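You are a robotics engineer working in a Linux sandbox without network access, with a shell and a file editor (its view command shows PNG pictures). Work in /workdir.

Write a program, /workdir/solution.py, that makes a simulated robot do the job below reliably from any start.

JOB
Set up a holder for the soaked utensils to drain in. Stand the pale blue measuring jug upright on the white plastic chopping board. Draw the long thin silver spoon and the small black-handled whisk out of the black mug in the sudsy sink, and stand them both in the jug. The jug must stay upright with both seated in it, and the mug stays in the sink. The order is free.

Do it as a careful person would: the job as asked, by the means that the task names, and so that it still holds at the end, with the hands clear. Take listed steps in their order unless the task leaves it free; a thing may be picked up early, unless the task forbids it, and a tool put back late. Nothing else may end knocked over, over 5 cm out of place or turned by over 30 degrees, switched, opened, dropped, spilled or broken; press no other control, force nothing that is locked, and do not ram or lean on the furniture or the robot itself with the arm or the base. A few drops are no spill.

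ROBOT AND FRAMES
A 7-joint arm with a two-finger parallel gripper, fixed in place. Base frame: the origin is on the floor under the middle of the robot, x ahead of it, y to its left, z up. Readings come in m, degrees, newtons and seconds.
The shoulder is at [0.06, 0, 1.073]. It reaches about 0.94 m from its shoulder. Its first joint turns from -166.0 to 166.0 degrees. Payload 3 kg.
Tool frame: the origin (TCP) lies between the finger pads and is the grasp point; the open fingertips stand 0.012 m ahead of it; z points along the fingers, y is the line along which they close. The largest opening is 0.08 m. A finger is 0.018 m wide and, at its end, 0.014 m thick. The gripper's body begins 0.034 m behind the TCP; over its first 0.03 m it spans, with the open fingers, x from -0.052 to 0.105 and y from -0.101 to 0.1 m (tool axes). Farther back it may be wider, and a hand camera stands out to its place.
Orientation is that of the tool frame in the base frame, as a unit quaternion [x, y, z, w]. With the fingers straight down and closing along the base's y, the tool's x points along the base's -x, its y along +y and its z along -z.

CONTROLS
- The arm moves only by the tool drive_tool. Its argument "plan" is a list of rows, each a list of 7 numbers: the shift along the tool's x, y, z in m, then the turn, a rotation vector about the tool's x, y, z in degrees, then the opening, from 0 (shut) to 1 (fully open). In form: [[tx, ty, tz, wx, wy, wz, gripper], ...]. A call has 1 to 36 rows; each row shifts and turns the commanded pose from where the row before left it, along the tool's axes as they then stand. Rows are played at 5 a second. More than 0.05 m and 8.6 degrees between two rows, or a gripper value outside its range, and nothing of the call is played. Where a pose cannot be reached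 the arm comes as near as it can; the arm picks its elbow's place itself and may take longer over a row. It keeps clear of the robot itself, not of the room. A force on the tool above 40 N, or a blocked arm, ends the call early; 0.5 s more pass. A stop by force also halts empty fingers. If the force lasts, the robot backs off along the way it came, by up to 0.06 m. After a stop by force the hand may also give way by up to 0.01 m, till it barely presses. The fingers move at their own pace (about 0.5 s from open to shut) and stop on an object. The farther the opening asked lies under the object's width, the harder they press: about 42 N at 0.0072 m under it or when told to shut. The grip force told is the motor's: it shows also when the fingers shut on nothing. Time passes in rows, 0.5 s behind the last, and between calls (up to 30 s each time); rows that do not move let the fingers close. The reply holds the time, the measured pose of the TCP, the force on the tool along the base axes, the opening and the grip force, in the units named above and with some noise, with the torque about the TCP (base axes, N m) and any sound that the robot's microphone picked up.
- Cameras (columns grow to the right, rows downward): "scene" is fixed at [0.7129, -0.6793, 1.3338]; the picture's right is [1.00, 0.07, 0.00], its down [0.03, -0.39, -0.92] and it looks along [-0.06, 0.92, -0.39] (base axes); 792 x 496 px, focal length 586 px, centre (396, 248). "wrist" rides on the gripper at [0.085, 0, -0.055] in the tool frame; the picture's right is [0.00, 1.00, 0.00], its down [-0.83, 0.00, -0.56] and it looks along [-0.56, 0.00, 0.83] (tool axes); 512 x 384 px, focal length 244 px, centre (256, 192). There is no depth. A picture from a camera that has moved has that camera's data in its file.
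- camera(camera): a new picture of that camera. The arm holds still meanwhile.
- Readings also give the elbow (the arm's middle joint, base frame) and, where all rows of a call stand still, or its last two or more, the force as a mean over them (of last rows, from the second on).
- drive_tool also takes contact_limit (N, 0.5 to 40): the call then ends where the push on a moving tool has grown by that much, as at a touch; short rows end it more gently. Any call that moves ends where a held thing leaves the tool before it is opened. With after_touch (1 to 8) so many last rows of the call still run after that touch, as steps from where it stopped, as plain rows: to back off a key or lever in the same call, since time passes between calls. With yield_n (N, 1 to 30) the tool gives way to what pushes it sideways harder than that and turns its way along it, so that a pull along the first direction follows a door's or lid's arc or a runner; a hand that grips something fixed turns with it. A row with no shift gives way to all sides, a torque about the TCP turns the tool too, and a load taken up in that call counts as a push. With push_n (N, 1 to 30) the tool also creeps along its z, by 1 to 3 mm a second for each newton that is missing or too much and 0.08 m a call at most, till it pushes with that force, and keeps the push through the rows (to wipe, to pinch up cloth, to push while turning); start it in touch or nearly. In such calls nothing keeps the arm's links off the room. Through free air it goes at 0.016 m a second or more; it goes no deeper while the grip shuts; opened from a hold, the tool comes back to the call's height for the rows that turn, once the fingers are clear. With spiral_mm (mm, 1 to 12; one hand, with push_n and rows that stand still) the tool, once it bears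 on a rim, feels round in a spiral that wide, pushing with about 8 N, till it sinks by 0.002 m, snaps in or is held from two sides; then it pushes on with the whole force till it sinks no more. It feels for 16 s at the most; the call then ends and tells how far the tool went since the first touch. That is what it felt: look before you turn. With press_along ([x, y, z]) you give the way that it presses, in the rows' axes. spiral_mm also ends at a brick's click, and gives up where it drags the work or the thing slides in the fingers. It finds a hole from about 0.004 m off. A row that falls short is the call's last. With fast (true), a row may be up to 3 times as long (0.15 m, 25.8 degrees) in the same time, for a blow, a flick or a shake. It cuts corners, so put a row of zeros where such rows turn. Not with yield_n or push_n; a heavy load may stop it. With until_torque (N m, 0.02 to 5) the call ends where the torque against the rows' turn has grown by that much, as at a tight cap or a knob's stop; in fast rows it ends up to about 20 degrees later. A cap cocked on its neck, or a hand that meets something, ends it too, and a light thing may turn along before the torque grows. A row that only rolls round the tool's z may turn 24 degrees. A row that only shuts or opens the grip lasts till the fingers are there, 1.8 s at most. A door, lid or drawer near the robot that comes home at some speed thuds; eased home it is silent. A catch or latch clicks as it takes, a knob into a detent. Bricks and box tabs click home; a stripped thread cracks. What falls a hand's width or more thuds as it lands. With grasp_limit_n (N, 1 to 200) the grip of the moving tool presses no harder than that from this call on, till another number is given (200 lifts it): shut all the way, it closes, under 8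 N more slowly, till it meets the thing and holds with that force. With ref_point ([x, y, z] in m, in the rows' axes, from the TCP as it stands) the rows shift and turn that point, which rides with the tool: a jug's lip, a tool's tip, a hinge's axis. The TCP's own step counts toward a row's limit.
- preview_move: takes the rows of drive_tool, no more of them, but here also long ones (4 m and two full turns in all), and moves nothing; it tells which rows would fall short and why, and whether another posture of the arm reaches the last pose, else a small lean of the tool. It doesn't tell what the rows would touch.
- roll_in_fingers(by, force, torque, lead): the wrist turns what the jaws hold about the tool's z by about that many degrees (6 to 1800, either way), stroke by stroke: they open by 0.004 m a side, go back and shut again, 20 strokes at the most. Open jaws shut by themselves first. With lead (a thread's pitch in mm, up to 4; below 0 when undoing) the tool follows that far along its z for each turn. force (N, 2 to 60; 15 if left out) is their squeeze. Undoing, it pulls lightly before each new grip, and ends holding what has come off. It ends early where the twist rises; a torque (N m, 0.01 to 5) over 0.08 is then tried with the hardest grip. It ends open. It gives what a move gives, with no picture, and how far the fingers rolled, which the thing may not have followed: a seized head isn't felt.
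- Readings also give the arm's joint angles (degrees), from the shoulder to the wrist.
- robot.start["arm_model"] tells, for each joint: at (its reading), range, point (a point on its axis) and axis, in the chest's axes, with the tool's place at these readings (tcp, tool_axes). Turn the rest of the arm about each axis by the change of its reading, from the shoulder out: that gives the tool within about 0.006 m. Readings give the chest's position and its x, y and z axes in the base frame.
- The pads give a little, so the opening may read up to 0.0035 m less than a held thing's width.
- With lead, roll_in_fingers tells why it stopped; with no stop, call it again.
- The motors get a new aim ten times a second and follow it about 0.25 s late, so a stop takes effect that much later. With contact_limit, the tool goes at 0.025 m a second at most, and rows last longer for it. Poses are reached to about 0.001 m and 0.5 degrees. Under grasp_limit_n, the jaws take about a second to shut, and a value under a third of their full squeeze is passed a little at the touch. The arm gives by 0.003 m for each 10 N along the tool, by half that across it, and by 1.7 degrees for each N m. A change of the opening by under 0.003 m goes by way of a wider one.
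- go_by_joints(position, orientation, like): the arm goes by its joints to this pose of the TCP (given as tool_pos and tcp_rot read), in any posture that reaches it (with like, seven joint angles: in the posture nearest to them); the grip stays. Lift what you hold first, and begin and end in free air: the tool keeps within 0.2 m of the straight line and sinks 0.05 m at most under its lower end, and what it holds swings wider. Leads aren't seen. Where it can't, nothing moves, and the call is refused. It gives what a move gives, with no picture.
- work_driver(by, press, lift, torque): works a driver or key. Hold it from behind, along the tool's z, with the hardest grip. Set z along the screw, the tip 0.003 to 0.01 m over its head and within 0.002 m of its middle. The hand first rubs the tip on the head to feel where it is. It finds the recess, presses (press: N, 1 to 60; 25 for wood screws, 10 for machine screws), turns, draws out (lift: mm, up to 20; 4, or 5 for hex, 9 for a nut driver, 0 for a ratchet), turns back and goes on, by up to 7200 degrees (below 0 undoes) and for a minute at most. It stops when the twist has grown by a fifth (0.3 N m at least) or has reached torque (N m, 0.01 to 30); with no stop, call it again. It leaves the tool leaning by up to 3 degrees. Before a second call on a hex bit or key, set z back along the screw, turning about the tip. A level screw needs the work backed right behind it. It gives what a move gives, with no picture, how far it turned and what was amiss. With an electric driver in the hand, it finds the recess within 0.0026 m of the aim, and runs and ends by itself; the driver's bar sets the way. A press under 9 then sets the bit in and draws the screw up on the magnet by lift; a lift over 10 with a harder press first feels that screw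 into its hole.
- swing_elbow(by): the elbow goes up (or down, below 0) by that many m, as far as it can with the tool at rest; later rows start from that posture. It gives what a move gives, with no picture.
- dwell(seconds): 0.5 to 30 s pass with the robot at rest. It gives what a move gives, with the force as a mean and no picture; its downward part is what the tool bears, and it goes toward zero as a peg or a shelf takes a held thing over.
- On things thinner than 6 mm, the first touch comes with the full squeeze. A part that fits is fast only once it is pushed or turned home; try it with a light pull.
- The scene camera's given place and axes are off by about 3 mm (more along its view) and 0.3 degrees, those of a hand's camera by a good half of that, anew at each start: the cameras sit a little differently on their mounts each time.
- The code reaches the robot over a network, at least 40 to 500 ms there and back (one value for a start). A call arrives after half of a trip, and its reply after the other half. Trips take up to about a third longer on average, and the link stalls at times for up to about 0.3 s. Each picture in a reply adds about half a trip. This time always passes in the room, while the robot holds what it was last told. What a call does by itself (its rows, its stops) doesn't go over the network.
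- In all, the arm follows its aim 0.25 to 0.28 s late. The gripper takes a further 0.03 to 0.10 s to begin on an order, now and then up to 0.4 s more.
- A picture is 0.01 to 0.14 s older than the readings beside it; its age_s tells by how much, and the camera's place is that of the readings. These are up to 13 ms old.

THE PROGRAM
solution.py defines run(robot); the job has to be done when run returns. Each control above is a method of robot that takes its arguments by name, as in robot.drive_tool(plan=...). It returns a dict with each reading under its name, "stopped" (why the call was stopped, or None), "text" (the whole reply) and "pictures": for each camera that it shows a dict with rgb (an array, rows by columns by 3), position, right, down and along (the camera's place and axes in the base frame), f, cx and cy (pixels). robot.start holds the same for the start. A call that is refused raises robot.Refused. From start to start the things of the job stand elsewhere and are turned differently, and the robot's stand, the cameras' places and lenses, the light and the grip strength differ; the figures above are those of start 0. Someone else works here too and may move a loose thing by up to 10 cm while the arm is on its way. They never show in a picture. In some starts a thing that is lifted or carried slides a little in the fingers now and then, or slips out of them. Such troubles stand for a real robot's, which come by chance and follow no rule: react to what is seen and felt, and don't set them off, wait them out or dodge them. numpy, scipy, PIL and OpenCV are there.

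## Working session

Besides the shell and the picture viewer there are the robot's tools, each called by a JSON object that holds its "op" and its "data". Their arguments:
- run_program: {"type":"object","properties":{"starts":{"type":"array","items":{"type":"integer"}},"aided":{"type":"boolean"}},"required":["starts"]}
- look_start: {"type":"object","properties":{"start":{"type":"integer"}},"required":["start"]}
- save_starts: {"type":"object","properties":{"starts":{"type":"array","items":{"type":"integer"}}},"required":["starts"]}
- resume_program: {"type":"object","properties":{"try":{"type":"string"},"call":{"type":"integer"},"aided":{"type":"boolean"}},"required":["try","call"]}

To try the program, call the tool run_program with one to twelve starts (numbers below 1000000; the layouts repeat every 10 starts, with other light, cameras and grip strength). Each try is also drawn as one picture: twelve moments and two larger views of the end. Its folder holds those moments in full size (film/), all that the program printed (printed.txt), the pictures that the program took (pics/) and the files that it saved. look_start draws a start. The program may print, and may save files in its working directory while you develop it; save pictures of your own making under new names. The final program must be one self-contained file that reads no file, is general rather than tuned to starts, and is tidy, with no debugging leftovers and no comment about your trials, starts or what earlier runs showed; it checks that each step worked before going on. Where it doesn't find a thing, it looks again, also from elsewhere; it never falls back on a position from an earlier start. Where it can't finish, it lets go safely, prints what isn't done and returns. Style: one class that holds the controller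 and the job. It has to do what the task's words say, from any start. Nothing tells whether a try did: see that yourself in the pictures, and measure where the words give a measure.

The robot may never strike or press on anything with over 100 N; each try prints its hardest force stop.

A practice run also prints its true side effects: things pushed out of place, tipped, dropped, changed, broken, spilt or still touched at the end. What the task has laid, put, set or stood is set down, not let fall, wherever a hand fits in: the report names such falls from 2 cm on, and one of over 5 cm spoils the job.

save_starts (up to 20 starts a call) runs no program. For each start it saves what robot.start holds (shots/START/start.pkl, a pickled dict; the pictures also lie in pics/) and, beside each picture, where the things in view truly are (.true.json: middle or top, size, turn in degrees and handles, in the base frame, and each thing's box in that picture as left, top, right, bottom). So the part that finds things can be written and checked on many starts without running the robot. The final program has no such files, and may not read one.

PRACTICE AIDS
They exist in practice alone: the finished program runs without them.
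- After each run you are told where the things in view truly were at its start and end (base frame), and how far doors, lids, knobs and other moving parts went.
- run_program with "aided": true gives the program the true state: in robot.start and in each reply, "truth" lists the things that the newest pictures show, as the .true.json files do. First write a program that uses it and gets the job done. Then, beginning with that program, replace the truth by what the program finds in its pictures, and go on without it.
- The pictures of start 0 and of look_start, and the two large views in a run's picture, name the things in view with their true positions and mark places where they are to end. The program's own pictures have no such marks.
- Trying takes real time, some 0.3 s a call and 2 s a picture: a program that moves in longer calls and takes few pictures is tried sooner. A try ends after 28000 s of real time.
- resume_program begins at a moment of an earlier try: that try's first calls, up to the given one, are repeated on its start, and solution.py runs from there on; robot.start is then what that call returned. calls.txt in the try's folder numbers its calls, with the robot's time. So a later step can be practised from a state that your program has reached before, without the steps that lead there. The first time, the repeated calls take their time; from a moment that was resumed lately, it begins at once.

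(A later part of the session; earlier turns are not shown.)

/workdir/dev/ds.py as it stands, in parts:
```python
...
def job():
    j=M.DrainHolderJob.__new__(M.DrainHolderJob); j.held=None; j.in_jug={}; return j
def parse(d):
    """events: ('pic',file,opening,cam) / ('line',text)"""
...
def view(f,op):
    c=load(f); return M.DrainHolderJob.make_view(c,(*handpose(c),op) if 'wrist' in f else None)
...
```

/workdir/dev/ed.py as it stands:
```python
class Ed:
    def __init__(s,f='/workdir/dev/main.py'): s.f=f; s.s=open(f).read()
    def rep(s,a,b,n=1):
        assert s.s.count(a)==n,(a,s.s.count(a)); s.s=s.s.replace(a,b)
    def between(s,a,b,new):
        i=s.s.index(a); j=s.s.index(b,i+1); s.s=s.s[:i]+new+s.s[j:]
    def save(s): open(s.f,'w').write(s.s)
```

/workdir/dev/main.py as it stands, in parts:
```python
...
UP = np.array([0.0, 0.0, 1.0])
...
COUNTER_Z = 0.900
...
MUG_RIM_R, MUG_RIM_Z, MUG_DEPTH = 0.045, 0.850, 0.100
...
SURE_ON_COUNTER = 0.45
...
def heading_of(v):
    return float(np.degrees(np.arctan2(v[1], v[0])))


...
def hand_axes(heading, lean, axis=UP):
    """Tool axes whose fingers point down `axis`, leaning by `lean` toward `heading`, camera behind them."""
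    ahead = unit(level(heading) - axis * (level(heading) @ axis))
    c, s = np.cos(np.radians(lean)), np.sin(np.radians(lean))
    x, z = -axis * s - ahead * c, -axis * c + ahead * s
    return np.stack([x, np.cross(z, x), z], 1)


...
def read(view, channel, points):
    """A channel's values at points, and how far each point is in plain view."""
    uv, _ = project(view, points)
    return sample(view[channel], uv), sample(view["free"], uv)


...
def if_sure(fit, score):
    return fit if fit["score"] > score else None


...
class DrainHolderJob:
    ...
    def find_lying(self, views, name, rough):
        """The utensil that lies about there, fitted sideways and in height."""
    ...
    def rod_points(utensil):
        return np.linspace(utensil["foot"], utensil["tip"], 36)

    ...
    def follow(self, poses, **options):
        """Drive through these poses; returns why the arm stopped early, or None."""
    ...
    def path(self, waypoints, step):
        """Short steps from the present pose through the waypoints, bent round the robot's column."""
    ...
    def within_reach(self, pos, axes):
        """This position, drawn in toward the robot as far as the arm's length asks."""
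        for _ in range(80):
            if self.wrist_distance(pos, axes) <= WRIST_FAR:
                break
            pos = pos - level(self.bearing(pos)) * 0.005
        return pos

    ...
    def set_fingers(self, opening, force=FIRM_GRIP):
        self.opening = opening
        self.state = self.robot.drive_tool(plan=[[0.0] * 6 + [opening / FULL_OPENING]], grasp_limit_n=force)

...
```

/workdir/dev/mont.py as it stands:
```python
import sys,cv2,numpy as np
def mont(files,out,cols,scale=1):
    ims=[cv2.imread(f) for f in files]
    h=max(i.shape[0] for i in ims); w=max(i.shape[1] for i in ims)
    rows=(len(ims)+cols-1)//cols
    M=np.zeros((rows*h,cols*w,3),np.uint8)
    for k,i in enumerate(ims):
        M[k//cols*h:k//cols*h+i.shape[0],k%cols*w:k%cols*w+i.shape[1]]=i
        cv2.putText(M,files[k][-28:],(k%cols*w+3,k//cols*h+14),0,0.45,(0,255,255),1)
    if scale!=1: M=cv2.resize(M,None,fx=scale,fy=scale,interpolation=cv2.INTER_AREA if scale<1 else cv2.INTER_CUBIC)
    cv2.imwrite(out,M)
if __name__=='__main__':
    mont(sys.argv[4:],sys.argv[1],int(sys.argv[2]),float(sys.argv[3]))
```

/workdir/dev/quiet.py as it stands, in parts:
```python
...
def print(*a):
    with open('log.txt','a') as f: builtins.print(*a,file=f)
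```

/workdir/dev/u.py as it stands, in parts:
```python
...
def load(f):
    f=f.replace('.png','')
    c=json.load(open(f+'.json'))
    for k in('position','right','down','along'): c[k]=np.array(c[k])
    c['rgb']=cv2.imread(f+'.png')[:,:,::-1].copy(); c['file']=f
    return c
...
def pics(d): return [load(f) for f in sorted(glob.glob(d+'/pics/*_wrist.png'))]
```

View /workdir/runs/037_start142/film.png

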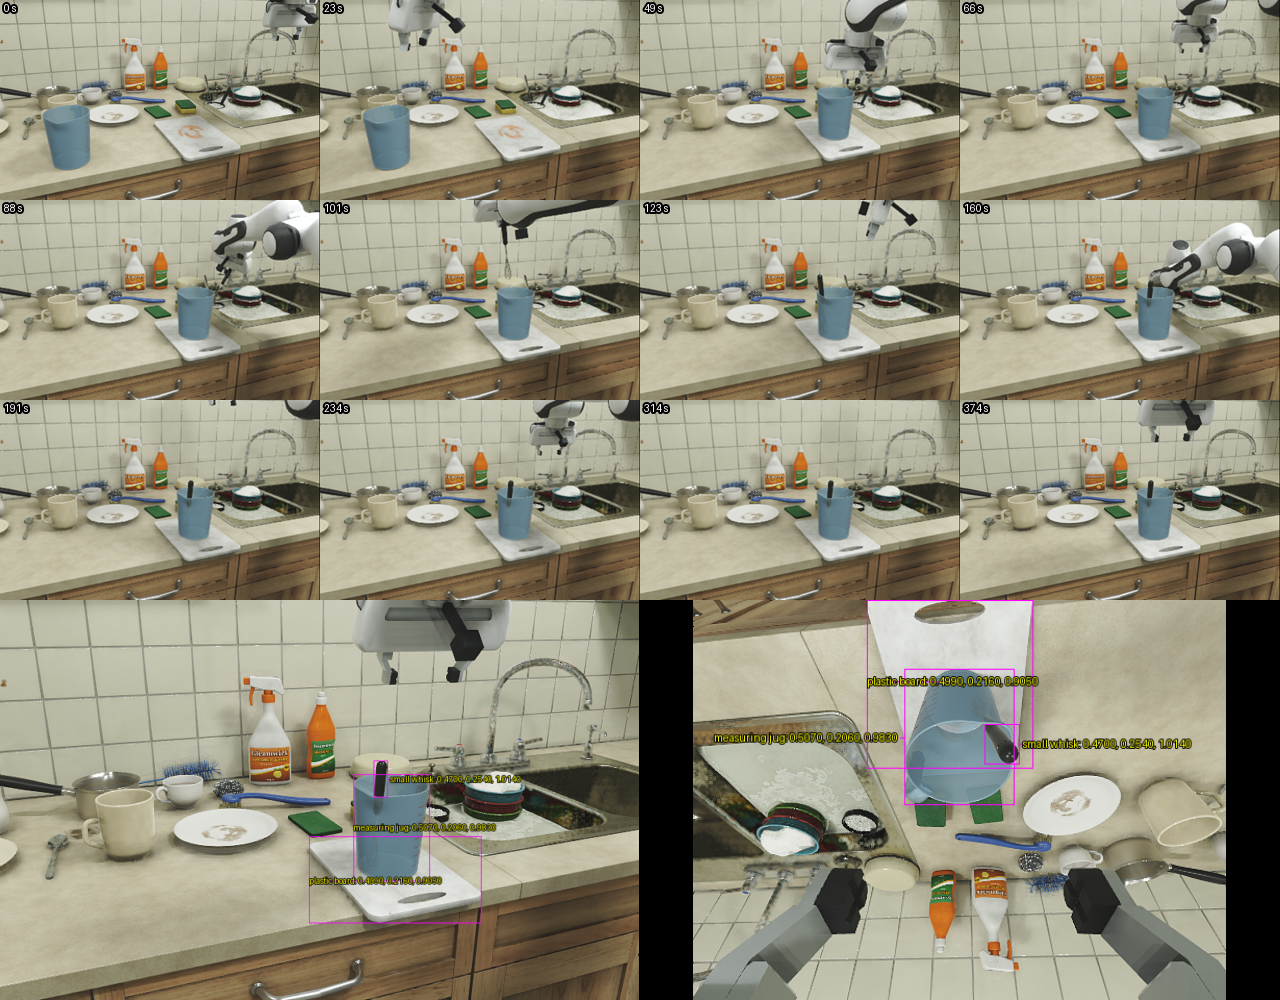

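```bash
cd /workdir && awk '/^DROP/{p=1} p' runs/037_start155/log.txt | grep -B9 "pick_up RAISED Setback('the whisk has slipped" | cut -c1-210; echo; echo "-- worked (140):"; awk '/^DROP/{p=1} p' runs/037_start140/log.txt | grep -B8 "pick_up whisk ->" | cut -c1-210
cd dev; cat > t25.py <<'EOF'
from ds import *
from multiprocessing import Pool
def items(d):
    ev=parse(d); pics=[]; before={}; out=[]; cand=None
    for e in ev:
        if e[0]=='pic':
            if 'wrist' in e[1]: pics.append(e[1:])
            continue
        l=e[1]
        if 'find_mug' in l and cand is None and len(pics)>3 and load(pics[-2][0])['position'][2]>1.37 and load(pics[-1][0])['position'][2]<1.25: cand=pics[-2]
        if l.startswith('  plan_draw'): before.setdefault(l.split()[1],cand); cand=None
        if l.startswith('  inspect'): cand=None
        if 'find_fallen' in l: rough={k:np.array(eval(re.search(k+r'=(\[.*?\])',l)[1])) for k in ('foot','axis')}
        if 'find_lying' in l and before.get(l.split()[1]): out.append((d,l.split()[1],pics[-3:],before[l.split()[1]],rough))
    return out
def ev(a):
    d,name,ps,q,rough=a; j=job(); vs=[view(*p) for p in ps]; old=view(*q)
    a=j.find_lying(vs,name,rough); b=j.find_lying([dict(v,earlier=old) for v in vs],name,rough)
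    return a['score'],f"{d[14:]} {name} {a['score']:.2f} -> {b['score']:.2f} tip {np.round(a['tip'],3)} shift {1000*np.linalg.norm(a['tip']-b['tip']):.1f} mm"
if __name__=='__main__':
    T=[]
    for d in sorted(glob.glob('/workdir/runs/03[67]_*')+glob.glob('/workdir/runs/02[67]_*')):
        try: T+=items(d)[:3]
        except Exception as e: pass
    with Pool(2) as p:
        for s,r in p.map(ev,T):
            if s>0.3: print(r)
EOF
export OMP_NUM_THREADS=1 OPENBLAS_NUM_THREADS=1; python3 t25.py
```

```text
92 drive_tool 5  t 164.5 [0.804, 0.0518, 1.0156] F [-0.3, -0.5, -0.4] T [-0.01, 0.02, 0.02] o 0.0325 0.0 q [18, 42, -21, 67, 14, 74, 6]  
93 drive_tool 1  t 165.5 [0.802, 0.0549, 1.0088] F [0.5, -0.6, 0.8] T [-0.02, -0.02, -0.02] o 0.0325 0.1 q [18, 42, -21, 68, 15, 73, 6]  
94 drive_tool 1  t 166.5 [0.8014, 0.0555, 1.0112] F [0.2, 0.0, 1.0] T [0.0, -0.04, 0.01] o 0.0325 0.1 q [18, 41, -21, 69, 14, 72, 6]  
95 drive_tool 26 {'contact_limit': 3.0} t 172.5 [0.8008, 0.0541, 0.9163] F [-0.3, -0.2, 0.7] T [-0.01, 0.03, -0.03] o 0.0327 0.4 q [18, 46, -19, 74, 16, 62, 5] stopped in row 26: the force on the tool changed b
96 drive_tool 1  t 173.6 [0.8006, 0.055, 0.9172] F [-0.3, 0.0, 0.0] T [-0.04, 0.01, 0.0] o 0.0323 0.1 q [18, 46, -19, 74, 16, 62, 5]  
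97 drive_tool 1 {'grasp_limit_n': 200} t 174.9 [0.8006, 0.055, 0.9172] F [0.0, -0.5, 0.1] T [0.0, 0.04, -0.01] o 0.014 36.0 q [18, 46, -19, 74, 16, 62, 5]  
  grip whisk -> True [0.0s]
98 drive_tool 1 {'grasp_limit_n': 4} t 175.9 [0.8006, 0.055, 0.9172] F [0.5, 0.1, 0.4] T [0.0, 0.01, 0.0] o 0.0148 5.8 q [18, 46, -19, 74, 16, 62, 5]  
99 drive_tool 26  t 180.3 [0.7844, 0.0533, 1.1107] F [0.1, -0.2, 0.2] T [0.04, -0.05, 0.04] o 0.0 0.4 q [17, 36, -20, 62, 12, 83, 7] stopped in row 18: the held thing left the tool; the commanded pose is now th
  pick_up RAISED Setback('the whisk has slipped out of the fingers')
--
349 drive_tool 6  t 640.3 [0.8371, 0.0546, 1.0136] F [0.4, -0.7, 1.0] T [0.02, 0.01, -0.05] o 0.032 0.0 q [14, 54, -20, 47, 16, 82, 8]  
350 drive_tool 1  t 641.3 [0.8353, 0.056, 1.0098] F [1.0, -0.9, 0.0] T [-0.01, 0.02, 0.0] o 0.032 0.0 q [14, 52, -20, 51, 16, 80, 7]  
351 drive_tool 1  t 642.4 [0.8367, 0.0559, 1.0103] F [-0.7, -0.5, 0.1] T [0.01, 0.0, 0.02] o 0.032 0.0 q [14, 52, -20, 49, 16, 80, 7]  
352 drive_tool 25 {'contact_limit': 3.0} t 648.1 [0.835, 0.0572, 0.9164] F [-0.3, 0.7, 0.4] T [0.02, -0.02, -0.02] o 0.032 0.0 q [16, 56, -22, 58, 19, 70, 6] stopped in row 25: the force on the tool changed by 
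353 drive_tool 1  t 649.2 [0.8358, 0.0573, 0.9172] F [0.3, -0.2, -0.2] T [-0.04, 0.0, 0.01] o 0.032 0.1 q [16, 56, -22, 58, 19, 69, 6]  
354 drive_tool 1 {'grasp_limit_n': 200} t 650.4 [0.8359, 0.0573, 0.9176] F [-0.3, 0.2, 0.7] T [0.0, -0.01, 0.0] o 0.014 35.6 q [16, 56, -22, 58, 19, 69, 6]  
  grip whisk -> True [0.0s]
355 drive_tool 1 {'grasp_limit_n': 4} t 651.4 [0.836, 0.0573, 0.9176] F [-0.4, 0.6, 2.1] T [0.01, -0.01, 0.01] o 0.0146 6.2 q [16, 56, -22, 58, 19, 69, 6]  
356 drive_tool 26  t 656.0 [0.7969, 0.0533, 1.111] F [0.1, -0.1, 0.3] T [0.02, 0.02, 0.02] o 0.0 8.4 q [17, 40, -23, 57, 14, 86, 8] stopped in row 19: the held thing left the tool; the commanded pose is now the
  pick_up RAISED Setback('the whisk has slipped out of the fingers')

-- worked (140):
96 drive_tool 11  t 152.2 [0.5802, -0.0083, 1.0188] F [-0.2, 0.1, 0.4] T [-0.02, 0.01, 0.0] o 0.0323 0.1 q [42, -2, -42, 128, -1, 53, -58]  
97 swing_elbow 0  t 153.2 [0.5801, -0.0081, 1.0191] F [-0.1, 0.1, 0.3] T [0.04, 0.01, 0.0] o 0.0323 0.1 q [42, -2, -42, 128, -1, 53, -58]  
98 drive_tool 26 {'contact_limit': 3.0} t 159.1 [0.5805, -0.0068, 0.9175] F [-1.0, -0.2, 0.0] T [0.0, -0.01, 0.01] o 0.0323 0.0 q [38, 11, -39, 133, 11, 39, -67]  
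99 drive_tool 1 {'grasp_limit_n': 200} t 160.2 [0.5805, -0.0068, 0.9174] F [0.3, 0.3, 0.0] T [-0.01, -0.03, -0.01] o 0.0145 44.2 q [38, 11, -39, 133, 11, 39, -67]  
  grip whisk -> True [0.0s]
100 drive_tool 1 {'grasp_limit_n': 4} t 161.1 [0.5805, -0.0068, 0.9173] F [-0.7, 0.7, 0.4] T [-0.02, -0.02, 0.0] o 0.0153 5.4 q [38, 11, -39, 133, 11, 39, -67]  
101 drive_tool 26  t 167.0 [0.5812, -0.0065, 1.1628] F [0.9, -0.6, -0.5] T [0.0, 0.02, -0.01] o 0.015 4.0 q [48, -25, -51, 129, 14, 50, -69]  
102 drive_tool 1 {'grasp_limit_n': 200} t 168.3 [0.5811, -0.0067, 1.1626] F [-0.2, 0.0, -0.3] T [0.0, -0.02, 0.05] o 0.0139 44.5 q [48, -25, -51, 129, 14, 50, -69]  
  pick_up whisk -> None [0.1s]
036_start140 whisk 0.31 -> 0.23 tip [ 0.902 -0.219  0.911] shift 2.4 mm
036_start144 whisk 0.38 -> 0.38 tip [0.684 0.098 0.899] shift 2.9 mm
036_start146 whisk 0.86 -> 0.86 tip [0.77  0.143 0.909] shift 0.0 mm
037_start140 whisk 0.70 -> 0.70 tip [ 0.565 -0.033  0.916] shift 0.0 mm
037_start142 spoon 0.40 -> 0.27 tip [ 0.851 -0.324  0.94 ] shift 19.5 mm
037_start142 spoon 0.36 -> 0.24 tip [ 0.84  -0.323  0.949] shift 28.0 mm
037_start142 spoon 0.70 -> 0.57 tip [ 0.897 -0.301  0.932] shift 25.4 mm
037_start143 spoon 0.31 -> 0.23 tip [ 0.744 -0.08   0.948] shift 48.0 mm
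037_start151 spoon 0.61 -> 0.60 tip [0.491 0.485 0.913] shift 0.0 mm
037_start151 spoon 0.57 -> 0.56 tip [0.491 0.484 0.909] shift 0.0 mm
037_start151 spoon 0.55 -> 0.54 tip [0.49  0.483 0.913] shift 5.6 mm
037_start155 whisk 0.86 -> 0.86 tip [0.832 0.05  0.909] shift 0.0 mm
037_start155 whisk 0.90 -> 0.90 tip [1.004 0.067 0.905] shift 0.0 mm
037_start155 whisk 0.89 -> 0.89 tip [1.005 0.068 0.906] shift 0.0 mm
```

```bash
cd /workdir/dev && python3 - <<'EOF'
from ed import Ed
e=Ed()
e.rep('''        utensil = if_sure(self.find_lying(views, name, rough), SURE_ON_COUNTER)
        return utensil if utensil and utensil["tip"][2] > COUNTER_Z - 0.02 else None
''','''        utensil = self.find_lying([dict(view, earlier=before) for view in views], name, rough)
        from_mug = np.linalg.norm((self.rod_points(utensil) - self.mug["rim"])[:, :2], axis=1).min()
        return if_sure(utensil, SURE_ON_COUNTER) if utensil["tip"][2] > COUNTER_Z - 0.02 and from_mug > MUG_RIM_R + 0.02 else None
''')
e.save()
EOF
cp main.py main_v7.py
cat > lift.py <<'EOF'

def run(robot):
    j = DrainHolderJob(robot); j.opening = 0.0
    j.set_fingers(0.0, FORCE)
    pos, axes = j.pose
    top = j.within_reach(pos + UP * 0.245, axes)
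    for k, s in enumerate((0.3, 0.5, 0.65, 0.75, 1.0)):
        j.follow(j.path([(pos + s * (top - pos), axes)], 0.012))
        print(s, j.state["tool_pos"], j.state["opening"], j.state["finger_force"], j.state["stopped"])
        robot.camera(camera="wrist")
    j.follow(j.path([(top, hand_axes(heading_of(-axes[:, 0]), 35))], 0.012))
    j.set_fingers(0.0); print("end", j.state["opening"]); robot.camera(camera="wrist")
EOF
(cat main.py lift.py; echo "FORCE = 4") > ../solution.py; sed -n 95,100p ../runs/037_start155/calls.txt
```

```text
95 172.5 s drive_tool
96 173.6 s drive_tool
97 174.9 s drive_tool
98 175.9 s drive_tool
99 180.3 s drive_tool
100 182.0 s drive_tool
```

{"op": "resume_program", "data": {"try": "037_start155", "call": 97}}

```text
start 155: the program ran to its end; ended at 184 s after 14 calls; force stops 0; side effects: none; picture: runs/038_start155/film.png
truly, at the start (base frame, m): measuring jug middle [0.497, 0.507, 0.972], turned 94.0 degrees; plastic board middle [0.532, 0.231, 0.905], turned -97.0 degrees; long spoon middle [0.907, -0.096, 0.87], turned -158.0 degrees; small whisk middle [0.863, -0.128, 0.845], turned 84.0 degrees; sponge middle [0.73, 0.135, 0.916]
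truly, at the end (base frame, m): measuring jug middle [0.536, 0.246, 0.983], turned 73.0 degrees; plastic board middle [0.532, 0.231, 0.905], turned -97.0 degrees; long spoon middle [0.907, -0.096, 0.87], turned -158.0 degrees; small whisk middle [0.754, 0.115, 0.938], turned 170.0 degrees; sponge middle [0.732, 0.135, 0.916]; scouring pad middle [0.745, 0.255, 0.905]; washing-up liquid middle [1.075, 0.115, 1.012], turned -82.0 degrees; enamel dish middle [1.029, -0.04, 0.925], turned -70.0 degrees; dish brush middle [0.875, 0.3, 0.92], turned 82.0 degrees; sink stopper middle [0.97, -0.161, 0.92], turned -82.0 degrees; spray bottle trigger middle [1.074, 0.295, 1.125], turned to -0.0 degrees (shut 0.0, open 20.0); spray bottle middle [1.065, 0.26, 1.035], turned -105.0 degrees; mug middle [0.846, -0.099, 0.798], turned -162.0 degrees; hot tap middle [1.0, -0.251, 0.96], turned to 0.0 degrees (shut 0.0, open 80.0); bowl middle [0.841, -0.265, 0.882], turned -90.0 degrees
truly, parts that move: hot tap turns from 0 (shut) to 80 (open) degrees: 0 at the start, 0 to 0 on the way, 0 at the end; tap spout turns from -50 (shut) to 50 (open) degrees: 50 at the start, 50 to 50 on the way, 50 at the end; cold tap turns from 0 (shut) to 80 (open) degrees: 0 at the start, 0 to 0 on the way, 0 at the end; spray bottle trigger turns from 0 (shut) to 20 (open) degrees: -0 at the start, -0 to -0 on the way, -0 at the end
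0.3 [0.7939, 0.0538, 0.9904] 0.0 25.0 None
0.5 [0.7913, 0.0537, 1.0401] 0.0 25.0 None
0.65 [0.7882, 0.0539, 1.0783] 0.0 25.5 None
0.75 [0.786, 0.0551, 1.0997] 0.0 25.7 None
1.0 [0.7817, 0.0524, 1.1621] 0.0 25.4 None
end 0.0
```

```bash
cd /workdir && tail -16 runs/038_start155/calls.txt; python3 - <<'EOF'
import glob,sys
sys.path.insert(0,'dev')
from mont import mont
fs=sorted(glob.glob('runs/038_start155/pics/*wrist.png')); print(fs)
mont(fs[-7:][:4]+sorted(glob.glob('runs/038_start155/film/*'))[-2:],'dev/m1.png',3,0.8)
EOF
```

```text
96 166.9 s drive_tool
97 168.0 s drive_tool
98 169.0 s drive_tool
99 171.2 s drive_tool
100 171.5 s camera
101 173.7 s drive_tool
102 174.1 s camera
103 175.8 s drive_tool
104 176.2 s camera
105 177.6 s drive_tool
106 177.9 s camera
107 180.1 s drive_tool
108 180.4 s camera
109 182.6 s drive_tool
110 183.7 s drive_tool
111 184.1 s camera
['runs/038_start155/pics/126_wrist.png', 'runs/038_start155/pics/128_wrist.png', 'runs/038_start155/pics/131_wrist.png', 'runs/038_start155/pics/133_wrist.png', 'runs/038_start155/pics/135_wrist.png', 'runs/038_start155/pics/138_wrist.png']
```

View /workdir/dev/m1.png

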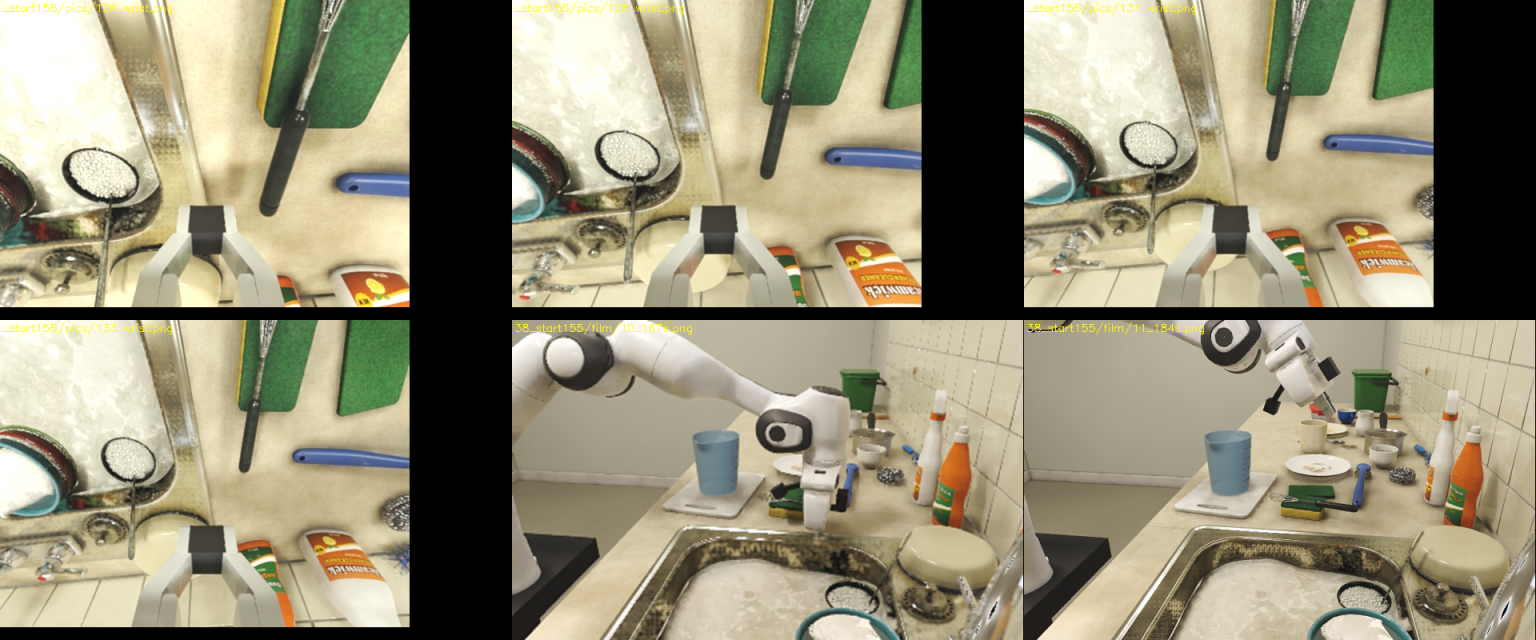

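```bash
cd /workdir && cp dev/main.py solution.py && python3 - <<'EOF'
import ast,re
src=open('solution.py').read(); t=ast.parse(src)
names=[n.name for n in ast.walk(t) if isinstance(n,(ast.FunctionDef,ast.ClassDef))]
names+=[x.id for n in t.body if isinstance(n,ast.Assign) for tg in n.targets for x in ast.walk(tg) if isinstance(x,ast.Name)]
print('defined once, never used:',[n for n in set(names) if len(re.findall(r'\b'+n+r'\b',src))<2])
for f in ast.walk(t):
    if isinstance(f,ast.FunctionDef):
        st={x.id for x in ast.walk(f) if isinstance(x,ast.Name) and isinstance(x.ctx,ast.Store)}|{a.arg for a in f.args.args}
        ld={x.id for x in ast.walk(f) if isinstance(x,ast.Name) and isinstance(x.ctx,ast.Load)}
        if st-ld-{'_','self'}: print('unused local',f.name,st-ld-{'_','self'})
print('lines',src.count('\n'),'longest',max(map(len,src.split('\n'))))
EOF
grep -n -i -E "open\(|pickle|truth|import |_log|test|trial|debug" solution.py; grep -n "#" solution.py | grep -v -- "-----"; awk 'length>128{print FILENAME": "FNR": "length}' solution.py
```

```text
defined once, never used: ['__init__']
lines 1129 longest 131
7:import cv2
8:import numpy as np
9:from scipy.spatial.transform import Rotation
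39:SHORTEST_REACH = 0.160
935:                        merit += 0.035 * (reach >= SHORTEST_REACH) + 0.1 * reach - 3e-4 * lean - 1e-5 * swing
953:        if reach >= SHORTEST_REACH:
955:        nearer = np.r_[pos[:2], COUNTER_Z + 0.011] - level(self.bearing(pos)) * (SHORTEST_REACH + 0.04 - reach)
13:# The robot (m).
21:# The kitchen and the things (m).
33:# Per utensil: its length, its handle's length and radius, how far under the tip it is held, and how
34:# far the fingers open for it.
41:# The scores from which a utensil counts as seen.
46:# What the opening reads on each thing when it is properly held (m).
49:# How often the job looks and acts at most, and how often it goes for one utensil.
solution.py: 781: 130
solution.py: 919: 130
solution.py: 1125: 131
```

```bash
cd /workdir; cmp solution.py dev/main.py && echo same; wc -l solution.py; ls; ls dev | head -80
```

```text
same
1129 solution.py
dev
pics
runs
shots
solution.py
start0
base.py
build.sh
clear.py
drop.py
ds.py
e1.py
e2.py
e3.py
e4.py
ed.py
edit1.py
ex1.py
ex2.py
exp.py
held.pkl
jugsets.pkl
jugviews.pkl
lift.py
m1.png
m2.png
m3.png
main.py
main_v1.py
main_v2.py
main_v3.py
main_v4.py
main_v5.py
main_v5b.py
main_v6.py
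main_v7.py
mont.py
piv.py
quiet.py
r20_base.pkl
r20_foot.pkl
r20_rim.pkl
r20_spout.pkl
r20_wide.pkl
sets.pkl
stop.py
summ.py
summ2.py
summ3.py
summ4.py
summ5.py
t1.py
t10.py
t11.py
t12.py
t13.py
t14.py
t15.py
t16.py
t17.py
t18.py
t19.py
t2.py
t20.py
t21.py
t22.py
t23.py
t24.py
t25.py
t3.py
t4.py
t5.py
t6.py
t7.py
t8.py
t9.py
tail.py
trace.py
u.py
vis.py
vis2.py
```

```bash
cd /workdir; sed -n 1,420p solution.py
```

```text
"""Stand the measuring jug on the chopping board and move the whisk and the spoon from the mug into it.

Things are found by fitting their known shapes to several pictures of the hand camera. Grasps and
placements are chosen among many hand poses by clearance and reach. Every step is checked by eye or
by touch, and what has gone wrong is looked for afresh and done again.
"""
import cv2
import numpy as np
from scipy.spatial.transform import Rotation

UP = np.array([0.0, 0.0, 1.0])

# The robot (m).
SHOULDER = np.array([0.06, 0.0, 1.073])
HAND_LENGTH, WRIST_OFFSET = 0.207, 0.088
WRIST_NEAR, WRIST_EASY, WRIST_FAR = 0.33, 0.42, 0.706
CAMERA_IN_TOOL = np.array([0.085, 0.0, -0.055])
FULL_OPENING = 0.08
FIRM_GRIP, LIGHT_GRIP = 200, 4

# The kitchen and the things (m).
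COUNTER_Z = 0.900
TRANSIT_Z, CARRY_Z, JUG_LIFT = 1.25, 1.35, 0.02
BOARD_LENGTH, BOARD_WIDTH, BOARD_THICK = 0.28, 0.19, 0.011
BOARD_Z = COUNTER_Z + BOARD_THICK
JUG_FOOT_R, JUG_RIM_R, JUG_HEIGHT, JUG_FLOOR = 0.050, 0.060, 0.145, 0.004
JUG_HANDLE = np.array([(0.072, 0.125), (0.082, 0.124), (0.092, 0.116), (0.095, 0.10), (0.095, 0.08),
                       (0.094, 0.06), (0.093, 0.045), (0.092, 0.03)])
JUG_SPOUT = np.array([(-0.066, 0.143), (-0.069, 0.144)])
MUG_RIM_R, MUG_RIM_Z, MUG_DEPTH = 0.045, 0.850, 0.100
MUG_FREE_R = 0.098

# Per utensil: its length, its handle's length and radius, how far under the tip it is held, and how
# far the fingers open for it.
UTENSILS = {
    "whisk": {"length": 0.205, "handle": 0.100, "radius": 0.008, "hold": 0.028, "open": 0.036},
    "spoon": {"length": 0.252, "handle": 0.205, "radius": 0.003, "hold": 0.034, "open": 0.030},
}
SHORTEST_REACH = 0.160

# The scores from which a utensil counts as seen.
SURE_IN_SINK = {"whisk": 0.6, "spoon": 0.5}
SURE_IN_JUG = {"whisk": 0.5, "spoon": 0.28}
SURE_ON_COUNTER = 0.45

# What the opening reads on each thing when it is properly held (m).
HELD_WIDTHS = {"jug": (0.0012, 0.009), "whisk": (0.009, 0.019), "spoon": (0.0012, 0.012)}

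# How often the job looks and acts at most, and how often it goes for one utensil.
ROUNDS, TRIES = 24, 8


def unit(v):
    v = np.asarray(v, float)
    return v / np.linalg.norm(v, axis=-1, keepdims=True)


def level(degrees):
    """Horizontal unit vectors with these headings."""
    a = np.radians(degrees)
    return np.stack([np.cos(a), np.sin(a), np.zeros_like(a)], -1)


def heading_of(v):
    return float(np.degrees(np.arctan2(v[1], v[0])))


def wrap(degrees):
    return (degrees + 180.0) % 360.0 - 180.0


def turn(axis, degrees):
    return Rotation.from_rotvec(unit(axis) * np.radians(degrees)).as_matrix()


def grid(centre, half, step):
    """Points of a level square grid."""
    ticks = np.arange(-half, half + step / 2, step)
    x, y = (a.ravel() for a in np.meshgrid(ticks, ticks))
    return np.asarray(centre, float) + np.stack([x, y, 0 * x], -1)


def disc(centre, radius, step):
    """Those points of a level grid that lie in a circle."""
    points = grid(centre, radius, step)
    return points[np.linalg.norm(points - centre, axis=1) < radius + step / 4]


def hand_axes(heading, lean, axis=UP):
    """Tool axes whose fingers point down `axis`, leaning by `lean` toward `heading`, camera behind them."""
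    ahead = unit(level(heading) - axis * (level(heading) @ axis))
    c, s = np.cos(np.radians(lean)), np.sin(np.radians(lean))
    x, z = -axis * s - ahead * c, -axis * c + ahead * s
    return np.stack([x, np.cross(z, x), z], 1)


def project(view, points):
    """Pixels and depths of points in a view."""
    d = (np.asarray(points, float) - view["position"]) @ view["axes"]
    depth = np.maximum(d[..., 2:], 1e-3)
    return d[..., :2] / depth * view["f"] + view["centre"], depth[..., 0]


def sample(image, uv):
    """Bilinear samples of a one-channel image, zero outside it."""
    flat = np.clip(uv, -9, 9999).astype(np.float32).reshape(-1, 2)
    padded = np.zeros((-(-len(flat) // 256) * 256, 2), np.float32)
    padded[:len(flat)] = flat
    values = cv2.remap(image, padded.reshape(-1, 256, 2), None, cv2.INTER_LINEAR)
    return values.reshape(-1)[:len(flat)].reshape(uv.shape[:-1])


def read(view, channel, points):
    """A channel's values at points, and how far each point is in plain view."""
    uv, _ = project(view, points)
    return sample(view[channel], uv), sample(view["free"], uv)


def climb(score, start, steps, halvings):
    """Pattern search for the maximum of a score that takes many rows of parameters at once."""
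    moves = np.stack(np.meshgrid(*[(0.0, -s, s) for s in steps], indexing="ij"), -1).reshape(-1, len(steps))
    best = np.array(start, float)
    for _ in range(halvings + 1):
        for _ in range(12):
            scores = score(best + moves)
            k = int(np.argmax(scores))
            best = best + moves[k]
            if k == 0:
                break
        moves = moves / 2
    return best, float(scores[k])


def if_sure(fit, score):
    return fit if fit["score"] > score else None


class Setback(Exception):
    """A step did not work; the job looks again and goes on from what it sees."""


class DrainHolderJob:
    def __init__(self, robot):
        self.robot = robot
        self.state = robot.start
        self.opening = FULL_OPENING
        self.jug = self.board = self.mug = None
        self.in_jug, self.left_hand_at = {}, {}
        self.tries = dict.fromkeys(UTENSILS, 0)
        self.counter_before, self.mug_before = {}, {}
        self.failed_picks, self.doubted = [], []
        self.held = None

    # ------------------------------------------------------------------ pictures

    @staticmethod
    def make_view(picture, hand=None):
        """A picture's camera, its light and colour maps, and which pixels the fingers leave free."""
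        rgb = cv2.GaussianBlur(picture["rgb"].astype(np.float32), (0, 0), 0.6)
        red, green, blue = np.moveaxis(np.log(rgb + 12.0), 2, 0)
        view = {"position": np.array(picture["position"]), "f": picture["f"],
                "axes": np.stack([picture["right"], picture["down"], picture["along"]], 1),
                "centre": np.array([picture["cx"] - 0.5, picture["cy"] - 0.5])}
        free = np.ones(red.shape, np.float32)
        if hand is not None:
            pos, axes, opening = hand
            profile = ((-0.001, 0.013), (0.016, 0.013), (-0.001, -0.010), (0.008, -0.040), (0.030, -0.024), (0.030, -0.040))
            finger = np.array([(x, opening / 2 + y, z) for x in (-0.012, 0.012) for y, z in profile])
            for side in (1, -1):
                uv, _ = project(view, pos + (finger * (1, side, 1)) @ axes.T)
                cv2.fillConvexPoly(free, cv2.convexHull(uv.astype(np.int32)), 0.0)
        seen = free > 0
        light, cool, teal = (red + green + blue) / 3, blue - red, green - red
        light -= np.percentile(light[seen], 75)
        cool -= np.median(cool[seen])
        teal -= np.median(teal[seen])
        gx, gy = (cv2.Sobel(light, cv2.CV_32F, *d) / 8 for d in ((1, 0), (0, 1)))
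        xx, yy, xy = (cv2.GaussianBlur(g, (0, 0), 2.5) for g in (gx * gx, gy * gy, gx * gy))
        view.update(
            free=cv2.erode(free, np.ones((5, 5), np.uint8), borderValue=0), colours=(red, green, blue), light=light, cool=cool,
            white=cool + 0.35 * light, grain=((xx - yy) / (xx + yy + 1e-4), 2 * xy / (xx + yy + 1e-4)),
            pale=np.clip((cool - 0.12) / 0.22, 0, 1) * np.clip((0.95 - cool) / 0.15, 0, 1) * np.clip((0.55 - teal) / 0.1, 0, 1))
        return view

    @staticmethod
    def hide(view, points, width=None):
        """The view with the hull of these points, or a line of this width through them, left out."""
        free = view["free"].copy()
        uv, depth = project(view, points)
        uv = np.rint(np.clip(uv, -9999, 9999)).astype(np.int32)
        if width is None:
            cv2.fillConvexPoly(free, cv2.convexHull(uv), 0.0)
        else:
            cv2.polylines(free, [uv], False, 0.0, int(min(width * view["f"] / depth.mean(), 200)) + 1)
        return dict(view, free=free)

    def look(self, camera="wrist"):
        picture = self.robot.camera(camera=camera)["pictures"][camera]
        return self.make_view(picture, (*self.pose, self.state["opening"]) if camera == "wrist" else None)

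    # ------------------------------------------------------------------ finding the jug

    @staticmethod
    def jug_body(base, grow=0.0):
        ring = level(np.arange(0, 360, 7.5))
        return base + np.vstack([ring * (JUG_FOOT_R + grow) + UP * 0.002, ring * (JUG_RIM_R + grow) + UP * JUG_HEIGHT])

    def jug_outline(self, view, base):
        """Pixels evenly spread round the silhouette of the jug's body, and their outward normals."""
        uv, _ = project(view, self.jug_body(base))
        hull = cv2.convexHull(uv.astype(np.float32))[:, 0].astype(float)
        hull = np.vstack([hull, hull[:1]])
        run = np.r_[0, np.cumsum(np.linalg.norm(np.diff(hull, axis=0), axis=1))]
        at = np.linspace(0, run[-1], 72, endpoint=False)
        edge = np.stack([np.interp(at, run, hull[:, 0]), np.interp(at, run, hull[:, 1])], 1)
        tangent = unit(np.roll(edge, -1, 0) - np.roll(edge, 1, 0) + 1e-9)
        return edge, np.stack([tangent[:, 1], -tangent[:, 0]], 1)

    def jug_score(self, views, base, gap):
        """How much of an upright jug's outline is bluer inside than outside."""
        total = weight = 0.0
        for view in views:
            edge, out = self.jug_outline(view, base)
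            inner, outer = edge - out * gap, edge + out * gap
            free = sample(view["free"], inner) * sample(view["free"], outer)
            total += np.sum(np.clip((sample(view["cool"], inner) - sample(view["cool"], outer)) / 0.3, 0, 1) * free)
            weight += free.sum()
        return total / max(weight, 50.0)

    def fit_jug(self, views, base):
        """The base next to this one that fits the jug's outline best, and its score."""
        for gap, step in ((5.0, 0.004), (1.6, 0.002)):
            xy, score = climb(lambda rows: [self.jug_score(views, np.r_[p, base[2]], gap) for p in rows],
                              base[:2], [step] * 2, 2)
            base = np.r_[xy, base[2]]
        return base, score

    def find_jug(self, views, bases):
        """The upright jug near one of these places: its base, its handle's heading and the fit's score."""
        core = np.array([level(a) * r + UP * z for a in range(0, 360, 60)
                         for r, z in ((0.035, 0.012), (0.04, 0.07), (0.045, 0.135))])
        total = weight = 0.0
        for view in views:
            pale, free = read(view, "pale", bases[:, None] + core)
            total, weight = total + (pale * free).sum(1), weight + free.sum(1)
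        fill = total / np.maximum(weight, 14.0)
        bluest = max(bases[np.argsort(-fill)[:30]], key=lambda b: self.jug_score(views, b, 7.0))
        base, score = max((self.fit_jug(views, start) for start in (bluest, bases.mean(0))), key=lambda fit: fit[1])
        headings = np.arange(0, 360, 4.0)
        parts = np.vstack([JUG_HANDLE, JUG_SPOUT])
        points = base + level(headings)[:, None] * parts[:, :1] + UP * parts[:, 1:]
        votes = 0.0
        for view in views:
            edge, out = self.jug_outline(view, base)
            uv, _ = project(view, points)
            beside = np.einsum("abkj,kj->abk", uv[:, :, None] - edge, out).max(2) > 2.5
            votes = votes + ((sample(view["pale"], uv) - 0.35) * sample(view["free"], uv) * beside).sum(1)
        votes = sum(np.roll(votes, k) for k in (-1, 0, 1))
        return {"base": base, "handle": headings[np.argmax(votes)], "score": score if fill.max() > 0.2 else 0.0}

    # ------------------------------------------------------------------ finding the board

    @staticmethod
    def board_score(views, poses, gap):
        """For rows of (x, y, heading): how well all four edges of the board show, whiter inside."""
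        along, across = level(poses[:, 2])[:, None, None], level(poses[:, 2] + 90.0)[:, None, None]
        t = np.linspace(-0.8, 0.8, 10)
        one = np.ones_like(t)
        local = np.array([(one, t), (-one, t), (t, one), (t, -one)]).transpose(0, 2, 1)
        normal = np.trunc(local)
        centre = np.c_[poses[:, :2], np.full(len(poses), BOARD_Z)][:, None, None]
        edge = centre + along * local[..., :1] * BOARD_LENGTH / 2 + across * local[..., 1:] * BOARD_WIDTH / 2
        out = (along * normal[..., :1] + across * normal[..., 1:]) * gap
        total = weight = 0.0
        for view in views:
            (inner, a), (outer, b) = read(view, "white", edge - out), read(view, "white", edge + out)
            total = total + (np.tanh(np.maximum(inner - outer, 0) / 0.15) * a * b).sum(2)
            weight = weight + (a * b).sum(2)
        return np.exp(np.log(total / np.maximum(weight, 4.0) + 0.02).mean(1))

    def find_board(self, views, centres):
        """The board near one of these places: the middle of its top, its heading and the fit's score."""
        face = level(np.arange(0, 360, 30.0)) * 0.082
        total = weight = 0.0
        for view in views:
            white, free = read(view, "white", centres[:, None] + face)
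            light, _ = read(view, "light", centres[:, None] + face)
            total, weight = total + ((white > -0.02) * (light > -0.3) * free).sum(1), weight + free.sum(1)
        centres = centres[np.argsort(-total / np.maximum(weight, 6.0))[:1000], :2]
        poses = [np.c_[centres, np.full(len(centres), heading)] for heading in np.arange(0, 180, 7.5)]
        scores = np.concatenate([self.board_score(views, rows, 0.013) for rows in poses])
        poses, fits = np.vstack(poses), []
        for _ in range(3):
            pose = poses[np.argmax(scores)]
            scores[np.linalg.norm(poses[:, :2] - pose[:2], axis=1) < 0.06] = 0.0
            for gap in (0.008, 0.005):
                pose, score = climb(lambda rows: self.board_score(views, rows, gap), pose, [0.004, 0.004, 2.0], 1)
            fits.append({"top": np.r_[pose[:2], BOARD_Z], "heading": pose[2], "score": score})
        return max(fits, key=lambda fit: fit["score"])

    # ------------------------------------------------------------------ finding the mug

    @staticmethod
    def mug_score(views, centres, gap):
        """How well a thin dark ring with bright suds in it shows round these centres."""
        ring = level(np.arange(0, 360, 15.0))
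        total = weight = 0.0
        for view in views:
            (inner, a), (rim, _), (outer, b) = (read(view, "light", centres[:, None] + ring * (MUG_RIM_R + d))
                                                for d in (-gap, 0.0, gap))
            dark = np.clip((inner - rim) / 0.9, 0, 1) + np.clip((outer - rim) / 0.9, 0, 1)
            total, weight = total + (dark * (inner > -0.8) * a * b).sum(1) / 2, weight + (a * b).sum(1)
        return total / np.maximum(weight, 20.0)

    def find_mug(self, views, centres):
        """The mug near one of these places: the middle of its rim and the fit's score."""
        fits = []
        for view in views:
            suds, free = read(view, "light", centres[:, None] + level(np.arange(0, 360, 60.0)) * 0.02)
            suds = np.median(suds, 1)
            uv, _ = project(view, centres[:, None] + level(np.arange(0, 360, 30.0)) * MUG_RIM_R)
            rim = np.percentile(sample(cv2.erode(view["light"], np.ones((5, 5), np.uint8)), uv), 70, axis=1)
            rough = np.where((free.min(1) > 0.5) & (suds > -0.7), suds - rim, -9.0)
            near = (centres[np.argsort(-rough)[:150], None] + grid(np.zeros(3), 0.0045, 0.003)).reshape(-1, 3)
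            start = near[np.argmax(self.mug_score([view], near, 0.009))]
            sight = start + np.outer(np.arange(-0.016, 0.017, 0.004), unit(view["position"] - start))
            start = sight[np.argmax(self.mug_score(views, sight, 0.009))]
            rim, score = climb(lambda rows: self.mug_score(views, rows, 0.007), start, [0.002] * 3, 2)
            fits.append({"rim": rim, "score": score})
        return max(fits, key=lambda fit: fit["score"])

    # ------------------------------------------------------------------ finding the utensils

    @staticmethod
    def rod_evidence(views, name, feet, axes, spots, slack=0.0):
        """Per view, line and spot along it: how much it looks like this utensil's handle, and if it is seen."""
        shape = UTENSILS[name]
        points = feet[:, None] + axes[:, None] * spots[:, None]
        radius = shape["radius"] * np.clip(spots / (0.8 * shape["length"]), 0.75, 1.0)[:, None]
        inside, outside = (0.55 * radius, radius) if name == "whisk" else (0.0016, 0.0045)
        fits, frees = [], []
        for view in views:
            uv, depth = project(view, points)
            run = unit(uv[:, -1] - uv[:, 0] + 1e-9)
            normal = np.stack([run[:, 1], -run[:, 0]], 1)[:, None]
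            scale = (view["f"] / depth)[..., None]
            inner, outer = normal * scale * inside, normal * (scale * (outside + slack) + 2.0)
            left, right, a, b = (sample(view["light"], uv + d) for d in (outer, -outer, inner, -inner))
            if name == "whisk":
                core = np.maximum(a, b)
                sides = np.tanh(np.maximum(left - core, 0) / 0.7) + np.tanh(np.maximum(right - core, 0) / 0.7)
                fit = (sides + 1) / 3 * np.clip((-0.6 - core) / 0.4, 0, 1)
            else:
                core = np.array([a, b, sample(view["light"], uv)])
                dark, bright = (core.min(0) + core.mean(0)) / 2, (core.max(0) + core.mean(0)) / 2
                contrast = np.maximum(np.minimum(left, right) - dark, bright - np.maximum(left, right))
                left, right, core = (sample(view["cool"], uv + d) for d in (outer, -outer, 0.0))
                tint = np.maximum(core - np.maximum(left, right), np.minimum(left, right) - core)
                nx, ny = normal[..., 0], normal[..., 1]
                aligned = sample(view["grain"][0], uv) * (nx * nx - ny * ny) + sample(view["grain"][1], uv) * 2 * nx * ny
                fit = np.tanh(np.maximum(contrast, 0) / 0.2 + 3 * np.clip(tint, 0, 0.2)) * np.clip((aligned + 0.1) / 0.5, 0, 1)
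            free = sample(view["free"], uv + outer) * sample(view["free"], uv - outer)
            fits.append(fit * free)
            frees.append(free)
        return np.array(fits), np.array(frees)

    def rod_score(self, views, name, feet, axes, spots, slack=0.0):
        """How well all views agree that the handle runs along each of these lines, less what earlier views showed there."""
        fit, free = self.rod_evidence(views, name, feet, axes, spots, slack)
        if "earlier" in views[0]:
            old, _ = self.rod_evidence([view["earlier"] for view in views], name, feet, axes, spots, slack)
            fit = fit * np.clip(1 - 1.5 * old, 0, 1)
        return np.exp(np.log((fit + 0.1 * (1 - free)).mean(2) + 0.03).mean(0))

    def find_standing(self, views, name, vessel):
        """The utensil that stands in this vessel: its foot, axis and tip, and the fit's score."""
        shape, rim, depth = UTENSILS[name], vessel["rim"], vessel["depth"]
        length = shape["length"]
        if name == "spoon":
            views = [self.hide(v, rim + level(np.arange(0, 361, 10.0)) * (vessel["radius"] + 0.002), 0.012) for v in views]
        feet = disc(rim - UP * depth, vessel["floor"], max(vessel["floor"] / 8, 0.004))
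        rests = np.vstack([rim + level(np.arange(0, 360, 4.0)) * (vessel["radius"] - shape["radius"]), *vessel["rests"]])
        axes = unit(rests[None] - feet[:, None]).reshape(-1, 3)
        feet = np.repeat(feet, len(rests), 0)
        rough = self.rod_score(views, name, feet, axes, np.linspace(length - 0.06, length - 0.02, 3), 0.002)
        keep = np.argsort(-rough)[:1500]
        feet, axes = feet[keep], axes[keep]
        spots = np.linspace(0.122, length - 0.012, 24)
        scores = self.rod_score(views, name, feet, axes, spots, 0.001)
        low_z, high_z = rim[2] - depth + 0.11, rim[2] - depth + 0.85 * length

        def lines(rows):
            low, high = np.c_[rows[:, :2], np.full(len(rows), low_z)], np.c_[rows[:, 2:], np.full(len(rows), high_z)]
            axis = unit(high - low)
            return low - axis * 0.11 / axis[:, 2:], axis

        def inside_score(rows):
            foot, axis = lines(rows)
            rest = foot + axis * depth / axis[:, 2:]
            beyond = np.minimum(np.linalg.norm(rest - rim, axis=1) + shape["radius"] - vessel["radius"],
                                np.linalg.norm(rest[:, None] - rests, axis=2).min(1) - 0.002)
            beyond = np.maximum(beyond, np.linalg.norm((foot - rim)[:, :2], axis=1) - vessel["floor"] - 0.008)
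            return self.rod_score(views, name, foot, axis, spots) - 50.0 * np.maximum(beyond, 0)

        fits = []
        for _ in range(3):
            k = np.argmax(scores)
            start = np.concatenate([(feet[k] + axes[k] / axes[k, 2] * (z - feet[k, 2]))[:2] for z in (low_z, high_z)])
            fits.append(climb(inside_score, start, [0.002] * 4, 2))
            scores[np.linalg.norm(feet - feet[k] + (axes - axes[k]) * length, axis=1) < 0.015] = 0.0
        best, score = max(fits, key=lambda fit: fit[1])
        return self.fit_tip(views, name, *lines(best[None]), score)

    def fit_tip(self, views, name, feet, axes, score):
        """The utensil on this one line, slid along it toward where its handle is seen to end."""
        length, axis = UTENSILS[name]["length"], axes[0]
        ends = np.arange(length - 0.03, length + 0.02, 0.001)
        fit, free = self.rod_evidence(views, name, feet, axes, ends)
        profile = fit[:, 0].sum(0) / np.maximum(free[:, 0].sum(0), 1.0)
        end = ends[np.argmax(np.cumsum(profile - 0.5 * profile[:15].mean()))]
```

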